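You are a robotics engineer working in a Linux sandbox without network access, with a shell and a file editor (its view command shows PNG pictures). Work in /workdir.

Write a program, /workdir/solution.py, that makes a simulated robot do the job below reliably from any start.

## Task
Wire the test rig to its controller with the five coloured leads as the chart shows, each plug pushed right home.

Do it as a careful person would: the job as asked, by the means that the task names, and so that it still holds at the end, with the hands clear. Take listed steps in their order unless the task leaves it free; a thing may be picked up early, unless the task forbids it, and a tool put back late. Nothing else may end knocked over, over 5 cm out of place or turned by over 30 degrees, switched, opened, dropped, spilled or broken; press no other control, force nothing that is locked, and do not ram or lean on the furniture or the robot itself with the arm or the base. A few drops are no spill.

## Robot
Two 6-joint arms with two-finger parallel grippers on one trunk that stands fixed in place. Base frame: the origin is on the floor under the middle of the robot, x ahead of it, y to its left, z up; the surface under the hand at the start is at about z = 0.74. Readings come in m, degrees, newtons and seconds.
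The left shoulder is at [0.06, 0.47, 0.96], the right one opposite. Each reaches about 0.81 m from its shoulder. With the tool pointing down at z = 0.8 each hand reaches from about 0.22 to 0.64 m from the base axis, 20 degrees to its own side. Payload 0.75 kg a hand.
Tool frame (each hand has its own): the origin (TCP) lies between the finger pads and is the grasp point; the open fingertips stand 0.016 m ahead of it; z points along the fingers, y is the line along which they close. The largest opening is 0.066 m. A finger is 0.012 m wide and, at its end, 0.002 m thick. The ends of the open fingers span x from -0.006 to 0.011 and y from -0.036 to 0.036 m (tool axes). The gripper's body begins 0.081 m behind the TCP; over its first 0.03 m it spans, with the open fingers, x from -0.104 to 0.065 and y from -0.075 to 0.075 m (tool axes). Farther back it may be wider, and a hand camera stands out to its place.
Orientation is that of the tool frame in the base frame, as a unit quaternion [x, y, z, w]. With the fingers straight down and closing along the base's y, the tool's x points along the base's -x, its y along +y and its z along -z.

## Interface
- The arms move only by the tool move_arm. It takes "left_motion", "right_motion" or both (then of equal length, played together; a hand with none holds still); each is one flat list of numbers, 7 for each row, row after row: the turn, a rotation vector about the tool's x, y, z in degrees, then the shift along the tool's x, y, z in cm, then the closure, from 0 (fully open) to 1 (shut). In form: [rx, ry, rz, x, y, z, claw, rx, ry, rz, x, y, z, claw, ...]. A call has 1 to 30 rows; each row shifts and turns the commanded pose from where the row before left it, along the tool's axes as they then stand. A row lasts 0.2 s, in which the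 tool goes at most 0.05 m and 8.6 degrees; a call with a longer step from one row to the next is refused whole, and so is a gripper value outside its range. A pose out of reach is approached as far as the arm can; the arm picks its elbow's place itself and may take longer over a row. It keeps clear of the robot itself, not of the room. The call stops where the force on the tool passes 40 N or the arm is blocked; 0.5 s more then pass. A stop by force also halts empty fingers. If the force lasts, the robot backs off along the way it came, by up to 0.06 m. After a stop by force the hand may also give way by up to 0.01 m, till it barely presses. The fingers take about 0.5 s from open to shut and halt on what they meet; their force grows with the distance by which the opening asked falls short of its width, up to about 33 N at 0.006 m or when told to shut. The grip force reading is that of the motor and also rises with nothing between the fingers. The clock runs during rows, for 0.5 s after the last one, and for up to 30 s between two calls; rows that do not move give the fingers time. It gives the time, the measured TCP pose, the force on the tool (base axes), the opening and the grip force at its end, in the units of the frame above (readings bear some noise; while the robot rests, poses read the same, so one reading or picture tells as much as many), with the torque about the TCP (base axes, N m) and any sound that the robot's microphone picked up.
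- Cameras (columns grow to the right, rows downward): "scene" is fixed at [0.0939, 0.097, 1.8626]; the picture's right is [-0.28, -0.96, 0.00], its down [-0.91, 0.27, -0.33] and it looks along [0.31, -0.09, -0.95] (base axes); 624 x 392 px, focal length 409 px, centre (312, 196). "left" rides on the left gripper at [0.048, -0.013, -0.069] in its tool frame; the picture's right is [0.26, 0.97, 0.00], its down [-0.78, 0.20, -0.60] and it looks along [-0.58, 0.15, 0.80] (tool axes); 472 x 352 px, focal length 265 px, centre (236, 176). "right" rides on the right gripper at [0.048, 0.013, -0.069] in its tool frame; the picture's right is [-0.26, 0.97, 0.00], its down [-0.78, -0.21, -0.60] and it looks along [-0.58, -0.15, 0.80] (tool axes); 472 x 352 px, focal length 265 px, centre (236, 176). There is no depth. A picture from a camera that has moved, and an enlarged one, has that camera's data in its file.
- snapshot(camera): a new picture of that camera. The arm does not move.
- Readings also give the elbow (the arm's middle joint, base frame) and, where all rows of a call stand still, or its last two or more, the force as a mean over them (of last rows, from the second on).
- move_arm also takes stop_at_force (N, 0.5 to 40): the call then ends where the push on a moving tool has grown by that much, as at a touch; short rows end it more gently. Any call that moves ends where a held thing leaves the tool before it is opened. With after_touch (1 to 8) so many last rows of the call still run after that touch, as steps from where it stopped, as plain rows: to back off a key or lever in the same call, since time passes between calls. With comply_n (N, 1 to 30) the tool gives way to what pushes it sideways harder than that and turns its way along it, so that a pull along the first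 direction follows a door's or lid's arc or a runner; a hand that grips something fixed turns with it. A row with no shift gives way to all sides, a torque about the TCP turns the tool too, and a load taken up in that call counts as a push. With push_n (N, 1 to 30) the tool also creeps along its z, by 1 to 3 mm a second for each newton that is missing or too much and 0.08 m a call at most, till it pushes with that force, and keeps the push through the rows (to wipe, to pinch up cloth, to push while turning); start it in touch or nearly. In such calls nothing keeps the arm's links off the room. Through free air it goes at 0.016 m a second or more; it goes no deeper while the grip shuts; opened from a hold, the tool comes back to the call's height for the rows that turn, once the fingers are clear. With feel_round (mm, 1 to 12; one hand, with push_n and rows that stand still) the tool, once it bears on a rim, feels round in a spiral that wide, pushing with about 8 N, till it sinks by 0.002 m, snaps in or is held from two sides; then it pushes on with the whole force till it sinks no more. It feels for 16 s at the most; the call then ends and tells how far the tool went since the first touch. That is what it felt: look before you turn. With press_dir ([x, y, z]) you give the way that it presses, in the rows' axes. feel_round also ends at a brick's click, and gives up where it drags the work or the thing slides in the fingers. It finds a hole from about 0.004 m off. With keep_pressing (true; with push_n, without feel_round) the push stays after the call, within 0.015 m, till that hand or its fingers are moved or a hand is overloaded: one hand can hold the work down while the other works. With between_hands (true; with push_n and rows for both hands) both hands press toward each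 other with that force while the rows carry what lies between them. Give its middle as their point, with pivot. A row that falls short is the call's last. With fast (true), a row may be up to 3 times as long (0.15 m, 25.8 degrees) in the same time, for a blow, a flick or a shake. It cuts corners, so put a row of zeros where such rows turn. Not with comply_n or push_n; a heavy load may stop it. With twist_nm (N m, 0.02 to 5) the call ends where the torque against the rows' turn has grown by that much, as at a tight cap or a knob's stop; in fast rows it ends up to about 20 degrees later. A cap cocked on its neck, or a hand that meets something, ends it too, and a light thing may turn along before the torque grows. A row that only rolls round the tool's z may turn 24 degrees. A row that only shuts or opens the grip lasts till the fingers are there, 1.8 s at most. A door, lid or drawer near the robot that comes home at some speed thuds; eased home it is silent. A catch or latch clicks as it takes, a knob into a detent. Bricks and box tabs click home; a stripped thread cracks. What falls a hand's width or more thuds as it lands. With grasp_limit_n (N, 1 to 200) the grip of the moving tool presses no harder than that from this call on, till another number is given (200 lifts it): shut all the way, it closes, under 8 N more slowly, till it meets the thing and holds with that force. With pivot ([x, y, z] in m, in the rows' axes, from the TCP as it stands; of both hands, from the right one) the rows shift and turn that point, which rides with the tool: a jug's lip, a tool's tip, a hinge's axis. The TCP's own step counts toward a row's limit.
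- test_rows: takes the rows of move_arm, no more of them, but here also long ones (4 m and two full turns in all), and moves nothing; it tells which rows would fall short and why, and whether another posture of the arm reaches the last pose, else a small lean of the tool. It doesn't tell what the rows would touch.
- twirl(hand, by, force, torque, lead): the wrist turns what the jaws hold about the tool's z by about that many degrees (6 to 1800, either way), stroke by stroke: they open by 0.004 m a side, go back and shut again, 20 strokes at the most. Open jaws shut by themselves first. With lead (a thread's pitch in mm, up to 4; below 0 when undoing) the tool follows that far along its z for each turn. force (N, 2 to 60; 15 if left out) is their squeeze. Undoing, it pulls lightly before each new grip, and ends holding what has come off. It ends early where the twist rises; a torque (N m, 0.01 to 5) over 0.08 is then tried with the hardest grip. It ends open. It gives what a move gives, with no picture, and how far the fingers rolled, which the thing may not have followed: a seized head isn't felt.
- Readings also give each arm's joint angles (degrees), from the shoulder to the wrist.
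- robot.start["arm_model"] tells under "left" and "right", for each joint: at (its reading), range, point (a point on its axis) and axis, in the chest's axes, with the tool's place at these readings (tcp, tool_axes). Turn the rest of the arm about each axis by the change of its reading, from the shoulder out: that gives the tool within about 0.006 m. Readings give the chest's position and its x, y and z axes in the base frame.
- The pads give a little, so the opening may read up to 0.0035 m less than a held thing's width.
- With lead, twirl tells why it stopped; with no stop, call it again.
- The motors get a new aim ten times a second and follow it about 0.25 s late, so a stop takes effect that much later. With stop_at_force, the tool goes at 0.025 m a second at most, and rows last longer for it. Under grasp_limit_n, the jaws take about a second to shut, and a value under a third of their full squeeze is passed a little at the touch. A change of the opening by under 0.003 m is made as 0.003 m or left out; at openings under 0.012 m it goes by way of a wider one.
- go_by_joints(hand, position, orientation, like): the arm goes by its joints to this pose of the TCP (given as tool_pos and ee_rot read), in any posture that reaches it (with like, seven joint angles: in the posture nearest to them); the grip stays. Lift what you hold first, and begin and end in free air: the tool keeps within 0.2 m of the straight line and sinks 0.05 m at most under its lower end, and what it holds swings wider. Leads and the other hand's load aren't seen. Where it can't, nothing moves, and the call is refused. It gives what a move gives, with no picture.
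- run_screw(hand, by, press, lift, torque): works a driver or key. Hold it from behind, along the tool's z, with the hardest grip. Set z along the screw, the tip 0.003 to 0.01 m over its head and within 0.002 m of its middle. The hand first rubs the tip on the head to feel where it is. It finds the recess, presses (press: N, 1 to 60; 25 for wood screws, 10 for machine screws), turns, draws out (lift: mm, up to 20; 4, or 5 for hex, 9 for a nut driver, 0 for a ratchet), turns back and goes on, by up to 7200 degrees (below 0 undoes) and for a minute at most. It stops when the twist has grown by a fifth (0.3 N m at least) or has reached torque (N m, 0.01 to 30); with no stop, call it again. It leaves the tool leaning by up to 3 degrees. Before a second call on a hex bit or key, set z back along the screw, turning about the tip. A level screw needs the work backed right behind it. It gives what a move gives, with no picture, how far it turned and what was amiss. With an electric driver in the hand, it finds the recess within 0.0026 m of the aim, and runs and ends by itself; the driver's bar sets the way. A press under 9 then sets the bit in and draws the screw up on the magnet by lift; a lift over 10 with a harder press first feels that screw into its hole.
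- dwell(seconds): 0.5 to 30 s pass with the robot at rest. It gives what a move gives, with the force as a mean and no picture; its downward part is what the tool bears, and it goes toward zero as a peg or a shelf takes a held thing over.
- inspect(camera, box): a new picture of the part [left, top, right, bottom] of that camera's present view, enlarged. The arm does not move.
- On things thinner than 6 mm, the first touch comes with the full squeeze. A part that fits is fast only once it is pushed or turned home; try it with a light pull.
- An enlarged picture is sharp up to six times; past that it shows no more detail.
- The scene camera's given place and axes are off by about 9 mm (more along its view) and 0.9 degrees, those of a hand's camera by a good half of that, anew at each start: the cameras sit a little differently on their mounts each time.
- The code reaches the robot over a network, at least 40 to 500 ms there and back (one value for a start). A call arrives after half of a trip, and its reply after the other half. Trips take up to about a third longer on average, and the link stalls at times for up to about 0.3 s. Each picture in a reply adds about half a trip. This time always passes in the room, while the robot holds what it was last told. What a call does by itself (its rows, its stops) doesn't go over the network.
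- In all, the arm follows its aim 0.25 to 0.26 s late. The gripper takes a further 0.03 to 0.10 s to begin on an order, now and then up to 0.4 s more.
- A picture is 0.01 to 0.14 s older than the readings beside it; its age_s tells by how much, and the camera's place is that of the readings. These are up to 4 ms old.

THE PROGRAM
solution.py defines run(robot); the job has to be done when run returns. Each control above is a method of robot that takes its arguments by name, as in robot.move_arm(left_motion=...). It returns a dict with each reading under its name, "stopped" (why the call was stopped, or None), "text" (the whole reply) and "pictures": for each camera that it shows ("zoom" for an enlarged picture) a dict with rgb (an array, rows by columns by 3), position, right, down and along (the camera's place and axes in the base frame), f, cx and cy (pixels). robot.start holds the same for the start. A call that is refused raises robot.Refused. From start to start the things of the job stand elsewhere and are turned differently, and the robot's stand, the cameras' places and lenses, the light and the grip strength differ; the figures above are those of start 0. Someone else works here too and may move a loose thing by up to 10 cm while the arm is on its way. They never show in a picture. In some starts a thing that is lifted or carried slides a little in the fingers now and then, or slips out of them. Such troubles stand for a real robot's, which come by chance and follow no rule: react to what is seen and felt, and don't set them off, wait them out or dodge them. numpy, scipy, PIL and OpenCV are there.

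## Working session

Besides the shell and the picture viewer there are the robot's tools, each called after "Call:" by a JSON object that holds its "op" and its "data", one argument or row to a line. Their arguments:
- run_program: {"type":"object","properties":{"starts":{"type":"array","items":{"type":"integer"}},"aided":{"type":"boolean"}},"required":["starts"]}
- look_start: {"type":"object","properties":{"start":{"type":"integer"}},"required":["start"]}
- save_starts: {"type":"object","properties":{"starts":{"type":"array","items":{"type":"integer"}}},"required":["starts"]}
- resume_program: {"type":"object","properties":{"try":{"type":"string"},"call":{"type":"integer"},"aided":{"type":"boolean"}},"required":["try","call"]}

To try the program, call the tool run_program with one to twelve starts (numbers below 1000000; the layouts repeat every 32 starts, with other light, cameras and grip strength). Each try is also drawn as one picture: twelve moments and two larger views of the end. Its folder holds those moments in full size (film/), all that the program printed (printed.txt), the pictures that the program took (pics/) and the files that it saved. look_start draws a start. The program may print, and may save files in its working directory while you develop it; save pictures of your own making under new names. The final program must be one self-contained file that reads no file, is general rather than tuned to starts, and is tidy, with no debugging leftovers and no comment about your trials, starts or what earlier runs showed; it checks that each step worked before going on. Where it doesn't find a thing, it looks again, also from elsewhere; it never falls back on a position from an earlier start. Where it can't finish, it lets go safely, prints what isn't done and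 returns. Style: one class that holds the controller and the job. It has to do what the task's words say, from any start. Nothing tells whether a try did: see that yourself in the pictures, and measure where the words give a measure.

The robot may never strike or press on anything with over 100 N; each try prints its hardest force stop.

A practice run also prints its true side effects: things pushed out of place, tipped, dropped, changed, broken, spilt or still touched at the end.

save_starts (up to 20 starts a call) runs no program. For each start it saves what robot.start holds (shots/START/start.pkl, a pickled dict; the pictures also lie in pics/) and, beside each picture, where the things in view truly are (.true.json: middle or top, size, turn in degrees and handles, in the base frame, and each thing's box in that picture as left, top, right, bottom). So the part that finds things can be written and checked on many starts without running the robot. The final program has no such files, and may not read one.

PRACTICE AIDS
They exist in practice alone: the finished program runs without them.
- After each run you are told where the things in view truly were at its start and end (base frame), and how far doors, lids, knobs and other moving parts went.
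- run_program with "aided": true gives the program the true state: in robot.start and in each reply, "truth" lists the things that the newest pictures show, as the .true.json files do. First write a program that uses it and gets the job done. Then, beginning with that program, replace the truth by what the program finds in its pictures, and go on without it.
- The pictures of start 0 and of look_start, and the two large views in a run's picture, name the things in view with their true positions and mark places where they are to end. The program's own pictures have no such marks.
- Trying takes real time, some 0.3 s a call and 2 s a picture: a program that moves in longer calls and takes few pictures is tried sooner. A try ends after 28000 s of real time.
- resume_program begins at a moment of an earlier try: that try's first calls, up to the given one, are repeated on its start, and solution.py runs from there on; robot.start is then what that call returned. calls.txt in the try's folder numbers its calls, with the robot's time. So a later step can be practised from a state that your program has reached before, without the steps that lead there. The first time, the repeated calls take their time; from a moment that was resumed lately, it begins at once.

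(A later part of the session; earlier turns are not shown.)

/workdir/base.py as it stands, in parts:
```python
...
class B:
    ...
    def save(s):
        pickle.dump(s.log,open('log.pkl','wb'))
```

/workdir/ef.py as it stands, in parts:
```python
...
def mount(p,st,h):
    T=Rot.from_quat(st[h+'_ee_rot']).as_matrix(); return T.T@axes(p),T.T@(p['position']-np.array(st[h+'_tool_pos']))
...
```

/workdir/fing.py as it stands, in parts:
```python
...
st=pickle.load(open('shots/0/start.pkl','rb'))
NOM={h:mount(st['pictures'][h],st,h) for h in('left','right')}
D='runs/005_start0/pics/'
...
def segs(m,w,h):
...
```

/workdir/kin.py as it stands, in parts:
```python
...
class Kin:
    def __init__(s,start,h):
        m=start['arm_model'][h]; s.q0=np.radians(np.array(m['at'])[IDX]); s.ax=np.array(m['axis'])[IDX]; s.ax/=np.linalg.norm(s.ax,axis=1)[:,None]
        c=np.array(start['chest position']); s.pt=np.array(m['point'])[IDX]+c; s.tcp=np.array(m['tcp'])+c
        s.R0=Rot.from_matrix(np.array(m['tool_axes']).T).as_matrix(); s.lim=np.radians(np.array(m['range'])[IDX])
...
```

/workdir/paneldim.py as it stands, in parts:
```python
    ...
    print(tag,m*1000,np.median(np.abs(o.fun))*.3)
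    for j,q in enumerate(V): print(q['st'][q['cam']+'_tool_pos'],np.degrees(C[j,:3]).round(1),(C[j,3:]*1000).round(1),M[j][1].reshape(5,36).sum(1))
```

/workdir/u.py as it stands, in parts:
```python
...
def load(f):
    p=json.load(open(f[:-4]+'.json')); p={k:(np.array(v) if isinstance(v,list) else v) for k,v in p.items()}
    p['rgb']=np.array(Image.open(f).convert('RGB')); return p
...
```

```bash
cd /workdir; mkdir -p src; cat > src/a_head.py <<'E'
"""Wire the test rig to its controller with the five coloured leads.

The scene camera shows where the boxes and the loose plugs lie.  Each hand
camera is calibrated on its own fingers and then measures plugs and sockets by
fitting their outlines.  The left hand serves the rig, the right hand the
controller.  Lengths are in metres; poses are 4 x 4 matrices in the base frame.
"""
from types import SimpleNamespace

import cv2
import numpy as np
from scipy.spatial.transform import Rotation

TABLE = 0.74
SIDE = {"left": 1.0, "right": -1.0}
JOINTS = [0, 1, 3, 4, 5, 6]

# A plug's frame: origin in the middle of its front face, x along the pin.
PLUG_RADIUS, PLUG_BODY, PLUG_LENGTH = 0.0075, 0.028, 0.041
PIN = {"red": 0.014, "black": 0.014, "yellow": 0.009, "green": 0.009, "blue": 0.009}
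CHART = {"red": (0, 0), "black": (1, 1), "yellow": (2, 3), "green": (3, 4), "blue": (4, 2)}

# A box's frame: origin in the middle of its front bottom edge, x into the box.
RIG = dict(name="rig", width=0.39, depth=0.17, height=0.085, socket_height=0.045,
           sockets=(0.155, 0.09, 0.0, -0.075, -0.15))
CONTROLLER = dict(name="controller", width=0.34, depth=0.16, height=0.125, socket_height=0.04,
                  sockets=(0.13, 0.07, -0.01, -0.07, -0.13))
BOX_SPACING = 0.421
DISC_RADIUS = 0.0115

# Corners of a finger in the tool frame, y counted outward from its pad.
TIP_BACK, TIP_OUTER, TIP_FRONT = (0.008, 0, 0.016), (0.008, 0.0019, 0.016), (-0.0018, 0, 0.016)
RIDGE_BACK, RIDGE_FRONT = (0.014, 0.015, -0.014), (-0.0127, 0.003, -0.014)
KNUCKLE = ((0.02, 0.028, -0.044), (0.03, 0.006, -0.044), (-0.0236, 0.006, -0.044),
           (0.026, 0.03, -0.06), (0.026, 0.007, -0.06), (-0.02, 0.007, -0.06))
FULL_OPENING = 0.066

TILT = 25.0


def frame(position=(0, 0, 0), rotation=None):
    pose = np.eye(4)
    pose[:3, 3] = position
    if rotation is not None:
        pose[:3, :3] = rotation
    return pose


def turn(axes, *degrees):
    """The pose turned about its own axes, one after the other."""
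    angles = degrees if len(degrees) > 1 else degrees[0]
    return frame(rotation=Rotation.from_euler(axes.upper(), angles, degrees=True).as_matrix())


def carry(pose, points):
    return np.asarray(points) @ pose[:3, :3].T + pose[:3, 3]


def gap(goal, pose):
    """Shift and rotation vector, in base axes, that take pose to goal."""
    spin = Rotation.from_matrix(goal[:3, :3] @ pose[:3, :3].T).as_rotvec()
    return np.r_[goal[:3, 3] - pose[:3, 3], spin]


def nudge(pose, change):
    """The inverse of gap."""
    spin = Rotation.from_rotvec(change[3:]).as_matrix()
    return frame(pose[:3, 3] + change[:3], spin @ pose[:3, :3])


def heading(pose):
    return np.degrees(np.arctan2(pose[1, 0], pose[0, 0]))


def attitude(tilt, roll=0.0):
    """The tool's axes in the frame of a plug that it holds from above."""
    return turn("xy", roll, 180.0 - tilt)


inverse = np.linalg.inv
norm = np.linalg.norm


class Setback(Exception):
    """A step did not work."""


class Wiring:
    def __init__(self, robot):
        self.robot = robot
        self.state = robot.start
        self.arms = {hand: self.describe_arm(hand) for hand in SIDE}
        self.boxes = {"left": SimpleNamespace(**RIG), "right": SimpleNamespace(**CONTROLLER)}
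        self.scene = self.view_of(robot.start["pictures"]["scene"])
        self.plugged = {}

E
cat > src/b_arm.py <<'E'
    # ------------------------------------------------------------------ arms

    def describe_arm(self, hand):
        start = self.robot.start
        model = {key: np.array(value) for key, value in start["arm_model"][hand].items()}
        chest = frame(start["chest position"], np.transpose(start["chest axes"]))
        axes = model["axis"][JOINTS] @ chest[:3, :3].T
        picture = self.view_of(start["pictures"][hand])
        reading = self.reading(hand)
        return SimpleNamespace(
            axes=axes / norm(axes, axis=1)[:, None], points=carry(chest, model["point"][JOINTS]),
            rest=np.radians(model["at"][JOINTS]), limits=np.radians(model["range"][JOINTS]),
            tool=reading, aim=reading, claw=0.0, error=np.zeros(6),
            lens=picture, mount=inverse(reading) @ picture.pose)

    def reading(self, hand):
        rotation = Rotation.from_quat(self.state[hand + "_ee_rot"]).as_matrix()
        return frame(self.state[hand + "_tool_pos"], rotation)

    def pose(self, hand):
        """The tool's pose: its reading, less the error that the cameras have shown."""
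        return nudge(self.reading(hand), self.arms[hand].error)

    def opening(self, hand):
        return self.state[hand + "_opening"]

    def joints(self, hand):
        return np.radians(self.state[hand + "_joint angles"])[JOINTS]

    def forward(self, hand, angles):
        """The tool's pose and Jacobian at these joint angles."""
        arm, link, lines = self.arms[hand], np.eye(4), []
        spins = Rotation.from_rotvec(arm.axes * (angles - arm.rest)[:, None]).as_matrix()
        for axis, point, spin in zip(arm.axes, arm.points, spins):
            lines.append((link[:3, :3] @ axis, carry(link, point)))
            link = link @ frame(point - spin @ point, spin)
        tool = link @ arm.tool
        axes, points = np.swapaxes(lines, 0, 1)
        return tool, np.hstack([np.cross(axes, tool[:3, 3] - points), axes]).T

    def solve(self, hand, pose, angles):
        """Joint angles near the given ones that reach the pose, or None."""
        for _ in range(30):
            tool, jacobian = self.forward(hand, angles)
            miss = gap(pose, tool)
            if np.abs(miss).max() < 1e-5:
                return angles
            step = np.linalg.solve(jacobian.T @ jacobian + 1e-6 * np.eye(6), jacobian.T @ miss)
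            angles = angles + step * min(1.0, 0.4 / np.abs(step).max())
        return None

    def spare_reach(self, hand, pose):
        """How many degrees the joints stay inside their ranges at this pose."""
        arm = self.arms[hand]
        angles = self.solve(hand, nudge(pose, -arm.error), arm.rest)
        if angles is None:
            return -90.0
        spare = np.minimum(angles - arm.limits[:, 0], arm.limits[:, 1] - angles)
        return np.degrees(min(spare.min(), (angles[2] - np.radians(25)) / 2, angles[4]))

    def rows_to(self, hand, aims, stride):
        """Rows that take the commanded pose through these poses."""
        arm, rows = self.arms[hand], []
        for aim in aims:
            whole = gap(aim, arm.aim)
            count = max(1, int(np.ceil(max(norm(whole[:3]) / stride, norm(whole[3:]) / 0.14))))
            for _ in range(count):
                back = arm.aim[:3, :3].T / count
                row = [*np.degrees(back @ whole[3:]), *(100 * back @ whole[:3]), arm.claw]
                arm.aim = nudge(arm.aim, whole / count)
                rows.append([float(value) for value in row])
        return rows

    def play(self, rows, **options):
        """Send rows to one or both hands; returns why they were stopped, or None."""
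        length = max(map(len, rows.values()))
        for hand, own in rows.items():
            own += [[0.0] * 6 + [self.arms[hand].claw]] * (length - len(own))
        for first in range(0, length, 30):
            motions = {hand + "_motion": sum(own[first:first + 30], []) for hand, own in rows.items()}
            self.state = self.robot.move_arm(**motions, **options)
            if self.state["stopped"]:
                for hand in rows:
                    self.arms[hand].aim = self.reading(hand)
                return self.state["stopped"]
        return None

    def move(self, hand, *poses, stride=0.04):
        """Go through these poses; the tool comes to rest a few millimetres short."""
        aims = [nudge(pose, -self.arms[hand].error) for pose in poses]
        stopped = self.play({hand: self.rows_to(hand, aims, stride)})
        if stopped:
            raise Setback(stopped)

    def shift(self, hand, change, stride=0.01, **options):
        """Move by a small shift and turn, on top of what the command leads by now."""
        rows = self.rows_to(hand, [nudge(self.arms[hand].aim, change)], stride)
        return self.play({hand: rows}, **options)

    def settle(self, hand, goal, within=0.0007, tries=4):
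        """Work the tool onto the goal against the joints' friction."""
        for _ in range(tries):
            miss = gap(goal, self.pose(hand))
            if norm(miss[:3]) < within and norm(miss[3:]) < 0.01 + 5 * within:
                return
            if self.shift(hand, miss):
                raise Setback(self.state["stopped"])

    def set_opening(self, hand, opening):
        self.arms[hand].claw = float(np.clip(1 - opening / FULL_OPENING, 0, 1))
        self.shift(hand, np.zeros(6))

E
cat > src/c_see.py <<'E'
    # -------------------------------------------------------------- pictures

    @staticmethod
    def view_of(picture):
        """A picture with its camera, coloured so that the table and panels read 1, 1, 1."""
        axes = np.column_stack([picture["right"], picture["down"], picture["along"]])
        rgb = picture["rgb"].astype(np.float32) + 1
        pixels = rgb[::4, ::4].reshape(-1, 3)
        pale = pixels[pixels.min(axis=1) > 0.55 * pixels.max(axis=1)]
        level = pale.mean(axis=1)
        white = np.median(pale[level > 0.65 * np.percentile(level, 90)], axis=0)
        return SimpleNamespace(
            rgb=cv2.GaussianBlur(rgb / white, (0, 0), 0.7), hidden=np.zeros(rgb.shape[:2], np.uint8),
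            pose=frame(picture["position"], Rotation.from_matrix(axes).as_matrix()),
            focal=picture["f"], centre=np.array([picture["cx"], picture["cy"]]),
            size=np.array(rgb.shape[1::-1]))

    def look(self, camera, at=None):
        """A new picture, enlarged to just take in the given points if there are any."""
        arm = self.arms.get(camera)
        lens = SimpleNamespace(**vars(arm.lens if arm else self.scene))
        if arm:
            lens.pose = self.pose(camera) @ arm.mount
        if at is None:
            view = self.view_of(self.robot.snapshot(camera=camera)["pictures"][camera])
        else:
            pixels = np.clip(self.project(lens, at), 0, lens.size)
            half = lens.size * np.clip((np.ptp(pixels, axis=0) / lens.size).max(), 0.2, 1) / 2
            middle = np.clip((pixels.min(axis=0) + pixels.max(axis=0)) / 2, half, lens.size - half)
            box = [int(round(value)) for value in (*(middle - half), *(middle + half))]
            view = self.view_of(self.robot.inspect(camera=camera, box=box)["pictures"]["zoom"])
        if arm:
            view.pose = lens.pose
            self.hide_fingers(view, self.pose(camera), self.opening(camera))
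        return view

    @staticmethod
    def project(view, points):
        local = carry(inverse(view.pose), points)
        return view.centre + view.focal * local[..., :2] / np.maximum(local[..., 2:], 1e-3)

    @staticmethod
    def sample(image, pixels, outside=np.nan):
        grid = np.clip(pixels - 0.5, -9, 9999).astype(np.float32).reshape(len(pixels), -1, 2)
        values = cv2.remap(image, grid, None, cv2.INTER_LINEAR, borderValue=(outside,) * 4)
        return values.reshape(pixels.shape[:-1] + image.shape[2:])

    def hide(self, view, corners, margin=0.0):
        """Mark a convex solid as something that the picture cannot see past."""
        hull = cv2.convexHull(np.clip(self.project(view, corners), -9999, 9999).astype(np.int32))
        cv2.fillConvexPoly(view.hidden, hull, 1)
        cv2.polylines(view.hidden, [hull], True, 1, 1 + int(2 * margin * view.focal))

    @staticmethod
    def finger(corners, side, opening):
        return (np.array(corners) + (0, opening / 2, 0)) * (1, side, 1)

    def hide_fingers(self, view, tool, opening):
        for side in (-1, 1):
            corners = self.finger((TIP_BACK, TIP_OUTER, TIP_FRONT, *KNUCKLE), side, opening)
            self.hide(view, carry(tool, corners), margin=0.007)

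    def flatten(self, view, points):
        """The picture's colours at a grid of points; NaN where it does not show them."""
        pixels = self.project(view, points)
        rgb = self.sample(view.rgb, pixels)
        rgb[self.sample(view.hidden, pixels, 1) > 0] = np.nan
        return rgb

    @staticmethod
    def is_colour(rgb, colour):
        red, green, blue = np.moveaxis(np.log(rgb + 0.05), -1, 0)
        if colour == "black":
            return (rgb.max(axis=-1) < 0.5) & (np.ptp([red, green, blue], axis=0) < 0.45)
        if colour == "red":
            return (red - green > 0.55) & (green - blue < 0.3)
        if colour == "yellow":
            return (green - blue > 0.45) & (red - green > -0.1)
        if colour == "green":
            return (green - red > 0.4) & (green - blue > 0.12)
        return (blue - red > 0.65) & (blue - green > 0.35)

    @staticmethod
    def strength(view, colour):
        """An image that is high on this colour and low on the table and the panels."""
        weights = {"red": (1, -0.5, -0.5), "yellow": (0.5, 0.5, -1), "green": (-1, 1, 0),
                   "blue": (-0.7, -0.3, 1), "black": (-0.2, -0.5, -0.3)}
        return view.rgb @ np.float32(weights[colour])

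    def fit(self, view, image, outline, prior, spread, start=None, reach=0.03, contrast=0.03):
        """Fit a thing's outline to the edges where the image falls off.

        outline(pose) gives short segments in the thing's frame, clockwise in the
        picture.  spread is how far the pose may be off the prior, along (m) and
        about (degrees) its own axes; reach is the angle within which edges are
        sought at first.  Returns the pose and, for each segment, whether an edge
        lies on it (1), none does (0) or it is out of sight (NaN).
        """
        pose = prior if start is None else start
        stiffness = 1 / np.r_[spread[:3], np.radians(spread[3:])] ** 2
        noise = 0.25 + view.focal / 2000
        for radius in np.geomspace(max(reach * view.focal, 4 * noise), 4 * noise, 6):
            segments = outline(pose)
            points = segments.mean(axis=1)
            ends = self.project(view, carry(pose, segments))
            along = ends[:, 1] - ends[:, 0]
            normals = along[:, ::-1] * (1, -1) / (norm(along, axis=1)[:, None] + 1e-9)
            pixels = self.project(view, carry(pose, points))
            edges, found, seen = self.find_edges(view, image, pixels, normals, radius, contrast)
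            for _ in range(3):
                local = carry(inverse(view.pose) @ pose, points)
                misses = np.sum((self.project(view, carry(pose, points)) - edges) * normals, axis=1)
                slope = np.c_[normals, -np.sum(normals * local[:, :2], axis=1) / local[:, 2]]
                slope = (slope * view.focal / local[:, 2:]) @ view.pose[:3, :3].T @ pose[:3, :3]
                jacobian = np.c_[slope, np.cross(points, slope)]
                weights = found / (1 + (3 * misses / radius) ** 2) / (radius / 2) ** 2
                drift = (gap(pose, prior).reshape(2, 3) @ pose[:3, :3]).ravel()
                step = np.linalg.solve((jacobian.T * weights) @ jacobian + np.diag(stiffness),
                                       -jacobian.T @ (weights * misses) - stiffness * drift)
                pose = nudge(pose, (step.reshape(2, 3) @ pose[:3, :3].T).ravel())
        return pose, np.where(seen, found & (np.abs(misses) < 2.5 * noise), np.nan)

    def find_edges(self, view, image, pixels, normals, radius, contrast):
        """The steepest fall of the image along each normal, within the radius."""
        offsets = np.arange(-np.ceil(radius) - 1.5, np.ceil(radius) + 2, 0.5)
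        lines = pixels[:, None] + offsets[:, None] * normals[:, None]
        profile = self.sample(image, lines)
        profile[self.sample(view.hidden, lines, 1) > 0] = np.nan
        fall = np.nan_to_num(profile[:, :-4] - profile[:, 4:])
        offsets = offsets[2:-2]
        best = 1 + np.argmax((fall * np.exp(-0.5 * (offsets / radius) ** 2))[:, 1:-1], axis=1)
        before, peak, after = (fall[np.arange(len(fall)), best + k] for k in (-1, 0, 1))
        fine = np.clip((before - after) / np.minimum(2 * (before + after - 2 * peak), -1e-6), -1, 1)
        edges = pixels + (offsets[best] + fine / 2)[:, None] * normals
        middle = profile.shape[1] // 2
        seen = ~np.isnan(profile[:, middle - 4:middle + 5]).any(axis=1)
        return edges, (peak > contrast) & (before != 0) & (after != 0), seen

    def best_fit(self, view, image, outline, prior, spread, shifts, **options):
        """The fit with the most edges, from starts shifted along the prior's axes."""
        fits = [self.fit(view, image, outline, prior, spread, prior @ frame(shift), **options)
                for shift in shifts]
        return max(fits, key=lambda fit: np.nansum(fit[1]))

    @staticmethod
    def split(start, end, count):
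        points = np.linspace(start, end, count + 1)
        return np.stack([points[:-1], points[1:]], axis=1)

    @staticmethod
    def ring(x, radius, count):
        """Points round the x axis, clockwise when seen along it."""
        angles = (np.arange(count) + 0.5) * 2 * np.pi / count
        return np.c_[np.full(count, x), radius * np.cos(angles), radius * np.sin(angles)]

    def circle(self, centre, radius, count):
        points = self.ring(0.0, radius / np.cos(np.pi / count), count) + centre
        return np.stack([points, np.roll(points, -1, axis=0)], axis=1)

    def plug_solids(self):
        corner = 1 / np.cos(np.pi / 8)
        body = [(0.0, PLUG_RADIUS), (-PLUG_BODY, PLUG_RADIUS), (-PLUG_BODY - 0.003, 0.005)]
        sleeve = [(-PLUG_BODY - 0.003, 0.0045), (-PLUG_LENGTH, 0.0028)]
        return (np.vstack([self.ring(x, radius * corner, 8) for x, radius in body]),
                np.vstack([self.ring(x, radius, 16) for x, radius in sleeve]))

    def plug_outline(self, view):
        solids = self.plug_solids()

        def outline(pose):
            pixels = [self.project(view, carry(pose, solid)).astype(np.float32) for solid in solids]
            hulls = [cv2.convexHull(own, returnPoints=False)[:, 0] for own in pixels]
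            segments = []
            for own, other in ((0, 1), (1, 0)):
                for a, b in zip(hulls[own], np.roll(hulls[own], -1)):
                    if max(solids[own][[a, b], 0]) < -PLUG_LENGTH + 0.001:
                        continue
                    count = int(norm(pixels[own][a] - pixels[own][b]) / view.focal / 0.011 + 0.5)
                    pieces = self.split(solids[own][a], solids[own][b], count)
                    middles = self.split(pixels[own][a], pixels[own][b], count).mean(axis=1)
                    cover = pixels[other][hulls[other]]
                    segments += [piece for piece, middle in zip(pieces, middles.tolist())
                                 if cv2.pointPolygonTest(cover, middle, True) < -1]
            return np.array(segments or np.zeros((1, 2, 3)))
        return outline

E
cat > src/d_find.py <<'E'
    # --------------------------------------------------------------- finding

    def calibrate_camera(self, hand, view):
        """Find the hand camera's true place on the gripper from its open fingers."""
        segments = []
        for side in (-1, 1):
            back, outer, front, ridge_back, ridge_front = self.finger(
                (TIP_BACK, TIP_OUTER, TIP_FRONT, RIDGE_BACK, RIDGE_FRONT), side, self.opening(hand))
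            lines = [self.split(outer, ridge_back, 20)[1:], self.split(front, back, 10)[2:-2],
                     self.split(ridge_front, front, 20)[:-1]]
            segments.append(np.vstack(lines)[:, ::side])
        segments = np.vstack(segments)
        view.hidden[:] = 0
        shifts = np.mgrid[-2:3, -2:3, -2:3].reshape(3, -1).T * 0.006
        tool, hits = self.best_fit(view, self.strength(view, "black"), lambda pose: segments,
                                   self.pose(hand), [0.008] * 3 + [0.3] * 3,
                                   shifts[norm(shifts, axis=1) < 0.0125], reach=0.06)
        if np.nanmean(hits) < 0.75:
            raise Setback(f"the {hand} camera does not show its fingers clearly")
        self.arms[hand].mount = inverse(tool) @ view.pose

    @staticmethod
    def table_grid(x_range, y_range, height, cell):
        x, y = np.meshgrid(np.arange(*x_range, cell), np.arange(*y_range, cell), indexing="ij")
        return np.stack([x, y, np.full_like(x, height)], axis=-1)

    @staticmethod
    def blobs(mask, width, bridge=1):
        """The parts of a mask that are at least so many cells wide, largest first."""
        mask = mask.astype(np.uint8)
        for kind, size in ((cv2.MORPH_CLOSE, bridge), (cv2.MORPH_OPEN, width)):
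            mask = cv2.morphologyEx(mask, kind, cv2.getStructuringElement(cv2.MORPH_ELLIPSE, (size, size)))
        count, labels, stats, _ = cv2.connectedComponentsWithStats(mask)
        return [labels == k for k in sorted(range(1, count), key=lambda k: -stats[k, 4])]

    def find_boxes(self, view):
        """Place the controller by its teal lid, and the rig roughly beside it."""
        box, cell = self.boxes["right"], 0.002
        grid = self.table_grid((0.3, 0.95), (-0.7, 0.7), TABLE + box.height, cell)
        red, green, blue = np.moveaxis(self.flatten(view, grid), -1, 0)
        teal = (blue > 1.35 * red) & (green > 1.2 * red) & (green < 0.7)
        for lid in self.blobs(teal, 15, bridge=9)[:3]:
            points = grid[lid][:, :2]
            far = [points[points[:, 1] == y, 0].max() for y in np.unique(points[:, 1])]
            across = np.unique(points[:, 1])
            if not (0.9 < np.ptp(across) / box.width < 1.2 and 0.85 < lid.sum() * cell ** 2 / box.width / box.depth < 1.3):
                continue
            yaw = -np.degrees(np.arctan(np.polyfit(across[25:-25], far[25:-25], 1)[0]))
            local = points @ turn("z", yaw)[:2, :2]
            low, high = np.percentile(local, [1, 99], axis=0)
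            # The box's teal flank shows on the side toward the camera, so the other side counts.
            seen_from_left = view.pose[1, 3] > points[:, 1].mean()
            middle = low[1] + 0.49 * box.width if seen_from_left else high[1] - 0.49 * box.width
            box.pose = turn("z", yaw) @ frame((high[0] - 0.99 * box.depth, middle, TABLE))
            self.boxes["left"].pose = box.pose @ frame((0, BOX_SPACING, 0))
            return
        raise Setback("the controller is not in sight")

    def socket(self, hand, index):
        box = self.boxes[hand]
        return box.pose @ frame((0, box.sockets[index], box.socket_height))

    def fit_panel(self, hand, view, index, spread):
        """A socket's pose, from the outlines of all the sockets in the picture."""
        box = self.boxes[hand]
        centres = [(0, y - box.sockets[index], 0) for y in box.sockets]
        segments = np.vstack([self.circle(centre, DISC_RADIUS, 32) for centre in centres])
        steps = np.arange(-3, 4) * spread / 3
        pose, hits = self.best_fit(view, self.strength(view, "black"), lambda pose: segments,
                                   self.socket(hand, index), [spread] * 3 + [5] * 3,
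                                   [(0, y, z) for y in steps for z in steps], reach=0.04)
        hits = hits.reshape(len(centres), -1)
        if np.sum(np.nansum(hits, axis=1) > 16) < 2 or np.nanmean(hits) < 0.7:
            return None
        # The red and black sockets tell the row's sockets from one another.
        colours = self.flatten(view, carry(pose, [self.ring(0, 0.007, 12) + centre for centre in centres]))
        for k, rgb in enumerate(colours):
            rgb = rgb[~np.isnan(rgb[:, 0])]
            if len(rgb) > 5:
                looks = [np.mean(self.is_colour(rgb, colour)) > 0.5 for colour in ("red", "black")]
                if looks[0] != (k == 0) or (k == 1 and not looks[1]):
                    return None
        return pose

    def on_free_table(self, view, grid):
        """Where the picture shows the table top in front of and beside the boxes."""
        mask = SimpleNamespace(**{**vars(view), "hidden": np.zeros_like(view.hidden)})
        for box in self.boxes.values():
            corners = [(x, y * box.width / 2, z) for x in (0.004, box.depth + 0.1) for y in (-1, 1)
                       for z in (0, box.height)]
            self.hide(mask, carry(box.pose, corners))
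        return self.sample(mask.hidden, self.project(view, grid), 1) == 0

    def plugs_in(self, rgb, grid, colour):
        """Poses of the plugs of this colour in a picture flattened onto the table."""
        cell = grid[1, 0, 0] - grid[0, 0, 0]
        mask = self.is_colour(rgb, colour)
        plugs = []
        for blob in self.blobs(mask, int(0.0105 / cell) | 1)[:8]:
            if not 0.0002 < blob.sum() * cell ** 2 < 0.0012:
                continue
            middle = grid[blob].mean(axis=0)
            offsets = grid[..., :2] - middle[:2]
            _, axes = np.linalg.eigh(np.cov(offsets[blob].T))
            along, across = offsets @ axes[:, 1], offsets @ axes[:, 0]
            near = mask & (np.abs(across) < 0.012) & (np.abs(np.abs(along) - 0.034) < 0.014)
            sign = -np.sign(along[near].sum() + 1e-9)
            around = (np.abs(across) > 0.013) & (norm(offsets, axis=-1) < 0.022)
            if mask[around].mean() < 0.3:
                yaw = np.degrees(np.arctan2(*(sign * axes[::-1, 1])))
                plugs.append(frame(middle) @ turn("z", yaw) @ frame((0.0155, 0, 0)))
        return plugs

E
cat > dev.py <<'E'
import importlib,types,glob,pickle,sys,os,time,json
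import numpy as np,cv2
from PIL import Image
np.set_printoptions(precision=4,suppress=True,linewidth=170)
def source(): return ''.join(open(f).read() for f in sorted(glob.glob('/workdir/src/[a-y]_*.py')))
def module():
    m=types.ModuleType('sol'); exec(compile(source(),'sol','exec'),m.__dict__); return m
class Fake:
    def __init__(s,start): s.start=start; s.pic=None
    def snapshot(s,camera): return {'pictures':{camera:s.pic}}
    def inspect(s,camera,box): return {'pictures':{'zoom':s.pic}}
def overlay(w,view,segs=None,pose=None,hits=None,sc=1):
    im=np.clip(view.rgb*170,0,255); im[view.hidden>0]=im[view.hidden>0]*.7+(40,0,40); im=cv2.resize(im.astype('u1'),None,fx=sc,fy=sc,interpolation=cv2.INTER_CUBIC)
    if segs is not None:
        uv=w.project(view,segs.mean(1)@pose[:3,:3].T+pose[:3,3])
        for i,q in enumerate(uv):
            c=(0,255,255) if hits is None or hits[i]==1 else (255,0,255) if hits[i]==0 else (120,120,120)
            if np.abs(q).max()<3000: cv2.circle(im,(int(q[0]*sc),int(q[1]*sc)),1,c,-1)
    return im
def sheet(ims,cols=4,out='/workdir/v/m.png'):
    H=max(i.shape[0] for i in ims);W=max(i.shape[1] for i in ims);g=np.zeros(((len(ims)+cols-1)//cols*H,cols*W,3),'u1')
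    for k,i in enumerate(ims): g[k//cols*H:k//cols*H+i.shape[0],k%cols*W:k%cols*W+i.shape[1]]=i
    Image.fromarray(g).save(out)
E
cat > t1.py <<'E'
from dev import *
S=module();lay=pickle.load(open('lay.pkl','rb'))
bad=0
for s in range(32):
    st=pickle.load(open(f'shots/{s}/start.pkl','rb'));w=S.Wiring(Fake(st));out=[]
    for h in S.SIDE:
        w.robot.pic=st['pictures'][h];v=w.look(h);t=time.time()
        try: w.calibrate_camera(h,v); out.append((w.arms[h].mount[:3,3]*1000).round(1))
        except S.Setback as e: out.append('fail')
    try: w.find_boxes(w.scene);b=w.boxes['right'].pose;out.append(((b[:2,3]-lay[s]+[0,.17])*1000).round(0));out.append(round(S.heading(b),1))
    except S.Setback: out.append('nobox')
    print(s,*out,round(time.time()-t,2))
E
python3 t1.py
```

```text
0 [ 51.6 -14.6 -63.5] [ 45.3  12.9 -70.7] nobox 0.18
1 [ 49.9 -13.1 -66.2] [ 46.4   9.7 -62.5] [-7. -7.] -0.3 0.17
2 [ 47.7 -14.8 -61.3] [ 53.   11.7 -66.7] nobox 0.16
3 [ 41.6 -15.  -68.1] [ 42.3   9.7 -65.2] [-28. -13.] 0.6 0.16
4 [ 48.4 -12.1 -69.9] [ 44.5  11.3 -75.1] [14. -3.] -0.0 0.17
5 [ 42.3  -7.7 -70.1] [ 46.5   8.4 -62.5] [2. 8.] -0.4 0.16
6 [ 40.7 -11.6 -70.4] [ 51.7  12.4 -67. ] [-6. 12.] -0.7 0.17
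7 [ 58.5  -6.5 -74.2] [ 38.2   7.2 -65.9] [-2. 18.] -0.5 0.17
8 [ 51.  -20.6 -74.2] [ 39.2  12.7 -63.4] [-8. 12.] -0.8 0.16
9 [ 50.5 -13.3 -71.3] [ 53.1  14.1 -71.6] [22. -5.] 0.8 0.16
10 [ 37.3 -11.5 -66.1] [ 44.5  16.1 -65.7] [-19.   4.] 0.8 0.16
11 [ 53.2 -11.7 -74.7] [ 44.7  12.8 -70.7] [ 120. -139.] -0.8 0.18
12 [ 41.   -8.2 -66.5] [ 48.2  15.  -78.7] [-11.   6.] 0.5 0.16
13 [ 54.9 -15.3 -78.5] [ 58.8  15.1 -76.1] [-2.  0.] 0.7 0.18
14 [ 42.8 -16.1 -66.3] [ 39.7   7.3 -63.4] [-12.   1.] 1.4 0.17
15 [ 45.5 -11.5 -65.9] [ 43.7  12.6 -63.7] [ 9. -1.] -0.3 0.17
16 [ 50.5 -19.3 -76.3] [ 46.4  10.3 -65. ] nobox 0.17
17 [ 50.9 -17.6 -72.6] [ 47.   16.8 -71.3] [ 13. -17.] -0.2 0.17
18 [ 49.6 -14.9 -67.8] [ 46.7  16.5 -73.6] [ 9. -3.] -0.2 0.17
19 [ 53.4 -12.8 -77.1] [ 41.9   9.  -66.2] nobox 0.17
20 [ 45.6 -11.9 -74.3] [ 46.5  13.9 -69.5] [-26.  12.] 0.5 0.17
21 [ 52.2 -14.5 -79. ] [ 45.6  12.5 -66.4] [ 14. -36.] 0.8 0.17
22 [ 46.1 -12.5 -63.2] [ 41.7  10.3 -63.3] [10. -3.] -0.9 0.19
23 [ 49.5  -3.9 -71.4] [ 40.9  12.2 -55.7] [  3. -11.] -0.2 0.17
24 [ 44.6 -11.2 -75.4] [ 48.3  13.2 -66.8] [19. -4.] 0.4 0.17
25 [ 44.6 -11.  -68. ] [ 40.7  16.8 -65.2] nobox 0.17
26 [ 51.8 -15.3 -72.2] [ 36.7  10.9 -60.2] [-6. 27.] -0.3 0.17
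27 [ 48.6 -10.7 -71.6] [ 42.6  12.7 -66.4] [-4. -1.] -0.3 0.16
28 [ 44.3 -16.6 -67.4] [ 48.9  17.4 -77.5] [-2. -4.] -0.8 0.17
29 [ 39.9 -12.8 -62.6] [ 48.6  13.4 -63. ] [21.  4.] -0.4 0.17
30 [ 48.  -10.6 -80.1] [ 49.3   8.9 -72.4] [10.  8.] 1.0 0.17
31 [ 46.2 -12.3 -70.5] [ 39.8   6.9 -65.3] [-22.  -2.] 0.8 0.16
```

```bash
cd /workdir; ls; ls src; wc -l src/*; cat src/a_head.py src/b_arm.py
```

```text
base.py
dev.py
ef.py
fing.py
kin.py
lay.pkl
lay.py
mont.py
paneldim.py
pics
plugdim.py
runs
sheet.py
sheet2.py
shots
solution.py
src
start0
t1.py
u.py
v
a_head.py
b_arm.py
c_see.py
d_find.py
   96 src/a_head.py
  112 src/b_arm.py
  186 src/c_see.py
  113 src/d_find.py
  507 total
"""Wire the test rig to its controller with the five coloured leads.

The scene camera shows where the boxes and the loose plugs lie.  Each hand
camera is calibrated on its own fingers and then measures plugs and sockets by
fitting their outlines.  The left hand serves the rig, the right hand the
controller.  Lengths are in metres; poses are 4 x 4 matrices in the base frame.
"""
from types import SimpleNamespace

import cv2
import numpy as np
from scipy.spatial.transform import Rotation

TABLE = 0.74
SIDE = {"left": 1.0, "right": -1.0}
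JOINTS = [0, 1, 3, 4, 5, 6]

# A plug's frame: origin in the middle of its front face, x along the pin.
PLUG_RADIUS, PLUG_BODY, PLUG_LENGTH = 0.0075, 0.028, 0.041
PIN = {"red": 0.014, "black": 0.014, "yellow": 0.009, "green": 0.009, "blue": 0.009}
CHART = {"red": (0, 0), "black": (1, 1), "yellow": (2, 3), "green": (3, 4), "blue": (4, 2)}

# A box's frame: origin in the middle of its front bottom edge, x into the box.
RIG = dict(name="rig", width=0.39, depth=0.17, height=0.085, socket_height=0.045,
           sockets=(0.155, 0.09, 0.0, -0.075, -0.15))
CONTROLLER = dict(name="controller", width=0.34, depth=0.16, height=0.125, socket_height=0.04,
                  sockets=(0.13, 0.07, -0.01, -0.07, -0.13))
BOX_SPACING = 0.421
DISC_RADIUS = 0.0115

# Corners of a finger in the tool frame, y counted outward from its pad.
TIP_BACK, TIP_OUTER, TIP_FRONT = (0.008, 0, 0.016), (0.008, 0.0019, 0.016), (-0.0018, 0, 0.016)
RIDGE_BACK, RIDGE_FRONT = (0.014, 0.015, -0.014), (-0.0127, 0.003, -0.014)
KNUCKLE = ((0.02, 0.028, -0.044), (0.03, 0.006, -0.044), (-0.0236, 0.006, -0.044),
           (0.026, 0.03, -0.06), (0.026, 0.007, -0.06), (-0.02, 0.007, -0.06))
FULL_OPENING = 0.066

TILT = 25.0


def frame(position=(0, 0, 0), rotation=None):
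    pose = np.eye(4)
    pose[:3, 3] = position
    if rotation is not None:
        pose[:3, :3] = rotation
    return pose


def turn(axes, *degrees):
    """The pose turned about its own axes, one after the other."""
    angles = degrees if len(degrees) > 1 else degrees[0]
    return frame(rotation=Rotation.from_euler(axes.upper(), angles, degrees=True).as_matrix())


def carry(pose, points):
    return np.asarray(points) @ pose[:3, :3].T + pose[:3, 3]


def gap(goal, pose):
    """Shift and rotation vector, in base axes, that take pose to goal."""
    spin = Rotation.from_matrix(goal[:3, :3] @ pose[:3, :3].T).as_rotvec()
    return np.r_[goal[:3, 3] - pose[:3, 3], spin]


def nudge(pose, change):
    """The inverse of gap."""
    spin = Rotation.from_rotvec(change[3:]).as_matrix()
    return frame(pose[:3, 3] + change[:3], spin @ pose[:3, :3])


def heading(pose):
    return np.degrees(np.arctan2(pose[1, 0], pose[0, 0]))


def attitude(tilt, roll=0.0):
    """The tool's axes in the frame of a plug that it holds from above."""
    return turn("xy", roll, 180.0 - tilt)


inverse = np.linalg.inv
norm = np.linalg.norm


class Setback(Exception):
    """A step did not work."""


class Wiring:
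    def __init__(self, robot):
        self.robot = robot
        self.state = robot.start
        self.arms = {hand: self.describe_arm(hand) for hand in SIDE}
        self.boxes = {"left": SimpleNamespace(**RIG), "right": SimpleNamespace(**CONTROLLER)}
        self.scene = self.view_of(robot.start["pictures"]["scene"])
        self.plugged = {}

    # ------------------------------------------------------------------ arms

    def describe_arm(self, hand):
        start = self.robot.start
        model = {key: np.array(value) for key, value in start["arm_model"][hand].items()}
        chest = frame(start["chest position"], np.transpose(start["chest axes"]))
        axes = model["axis"][JOINTS] @ chest[:3, :3].T
        picture = self.view_of(start["pictures"][hand])
        reading = self.reading(hand)
        return SimpleNamespace(
            axes=axes / norm(axes, axis=1)[:, None], points=carry(chest, model["point"][JOINTS]),
            rest=np.radians(model["at"][JOINTS]), limits=np.radians(model["range"][JOINTS]),
            tool=reading, aim=reading, claw=0.0, error=np.zeros(6),
            lens=picture, mount=inverse(reading) @ picture.pose)

    def reading(self, hand):
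        rotation = Rotation.from_quat(self.state[hand + "_ee_rot"]).as_matrix()
        return frame(self.state[hand + "_tool_pos"], rotation)

    def pose(self, hand):
        """The tool's pose: its reading, less the error that the cameras have shown."""
        return nudge(self.reading(hand), self.arms[hand].error)

    def opening(self, hand):
        return self.state[hand + "_opening"]

    def joints(self, hand):
        return np.radians(self.state[hand + "_joint angles"])[JOINTS]

    def forward(self, hand, angles):
        """The tool's pose and Jacobian at these joint angles."""
        arm, link, lines = self.arms[hand], np.eye(4), []
        spins = Rotation.from_rotvec(arm.axes * (angles - arm.rest)[:, None]).as_matrix()
        for axis, point, spin in zip(arm.axes, arm.points, spins):
            lines.append((link[:3, :3] @ axis, carry(link, point)))
            link = link @ frame(point - spin @ point, spin)
        tool = link @ arm.tool
        axes, points = np.swapaxes(lines, 0, 1)
        return tool, np.hstack([np.cross(axes, tool[:3, 3] - points), axes]).T

    def solve(self, hand, pose, angles):
        """Joint angles near the given ones that reach the pose, or None."""
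        for _ in range(30):
            tool, jacobian = self.forward(hand, angles)
            miss = gap(pose, tool)
            if np.abs(miss).max() < 1e-5:
                return angles
            step = np.linalg.solve(jacobian.T @ jacobian + 1e-6 * np.eye(6), jacobian.T @ miss)
            angles = angles + step * min(1.0, 0.4 / np.abs(step).max())
        return None

    def spare_reach(self, hand, pose):
        """How many degrees the joints stay inside their ranges at this pose."""
        arm = self.arms[hand]
        angles = self.solve(hand, nudge(pose, -arm.error), arm.rest)
        if angles is None:
            return -90.0
        spare = np.minimum(angles - arm.limits[:, 0], arm.limits[:, 1] - angles)
        return np.degrees(min(spare.min(), (angles[2] - np.radians(25)) / 2, angles[4]))

    def rows_to(self, hand, aims, stride):
        """Rows that take the commanded pose through these poses."""
        arm, rows = self.arms[hand], []
        for aim in aims:
            whole = gap(aim, arm.aim)
            count = max(1, int(np.ceil(max(norm(whole[:3]) / stride, norm(whole[3:]) / 0.14))))
            for _ in range(count):
                back = arm.aim[:3, :3].T / count
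                row = [*np.degrees(back @ whole[3:]), *(100 * back @ whole[:3]), arm.claw]
                arm.aim = nudge(arm.aim, whole / count)
                rows.append([float(value) for value in row])
        return rows

    def play(self, rows, **options):
        """Send rows to one or both hands; returns why they were stopped, or None."""
        length = max(map(len, rows.values()))
        for hand, own in rows.items():
            own += [[0.0] * 6 + [self.arms[hand].claw]] * (length - len(own))
        for first in range(0, length, 30):
            motions = {hand + "_motion": sum(own[first:first + 30], []) for hand, own in rows.items()}
            self.state = self.robot.move_arm(**motions, **options)
            if self.state["stopped"]:
                for hand in rows:
                    self.arms[hand].aim = self.reading(hand)
                return self.state["stopped"]
        return None

    def move(self, hand, *poses, stride=0.04):
        """Go through these poses; the tool comes to rest a few millimetres short."""
        aims = [nudge(pose, -self.arms[hand].error) for pose in poses]
        stopped = self.play({hand: self.rows_to(hand, aims, stride)})
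        if stopped:
            raise Setback(stopped)

    def shift(self, hand, change, stride=0.01, **options):
        """Move by a small shift and turn, on top of what the command leads by now."""
        rows = self.rows_to(hand, [nudge(self.arms[hand].aim, change)], stride)
        return self.play({hand: rows}, **options)

    def settle(self, hand, goal, within=0.0007, tries=4):
        """Work the tool onto the goal against the joints' friction."""
        for _ in range(tries):
            miss = gap(goal, self.pose(hand))
            if norm(miss[:3]) < within and norm(miss[3:]) < 0.01 + 5 * within:
                return
            if self.shift(hand, miss):
                raise Setback(self.state["stopped"])

    def set_opening(self, hand, opening):
        self.arms[hand].claw = float(np.clip(1 - opening / FULL_OPENING, 0, 1))
        self.shift(hand, np.zeros(6))
```

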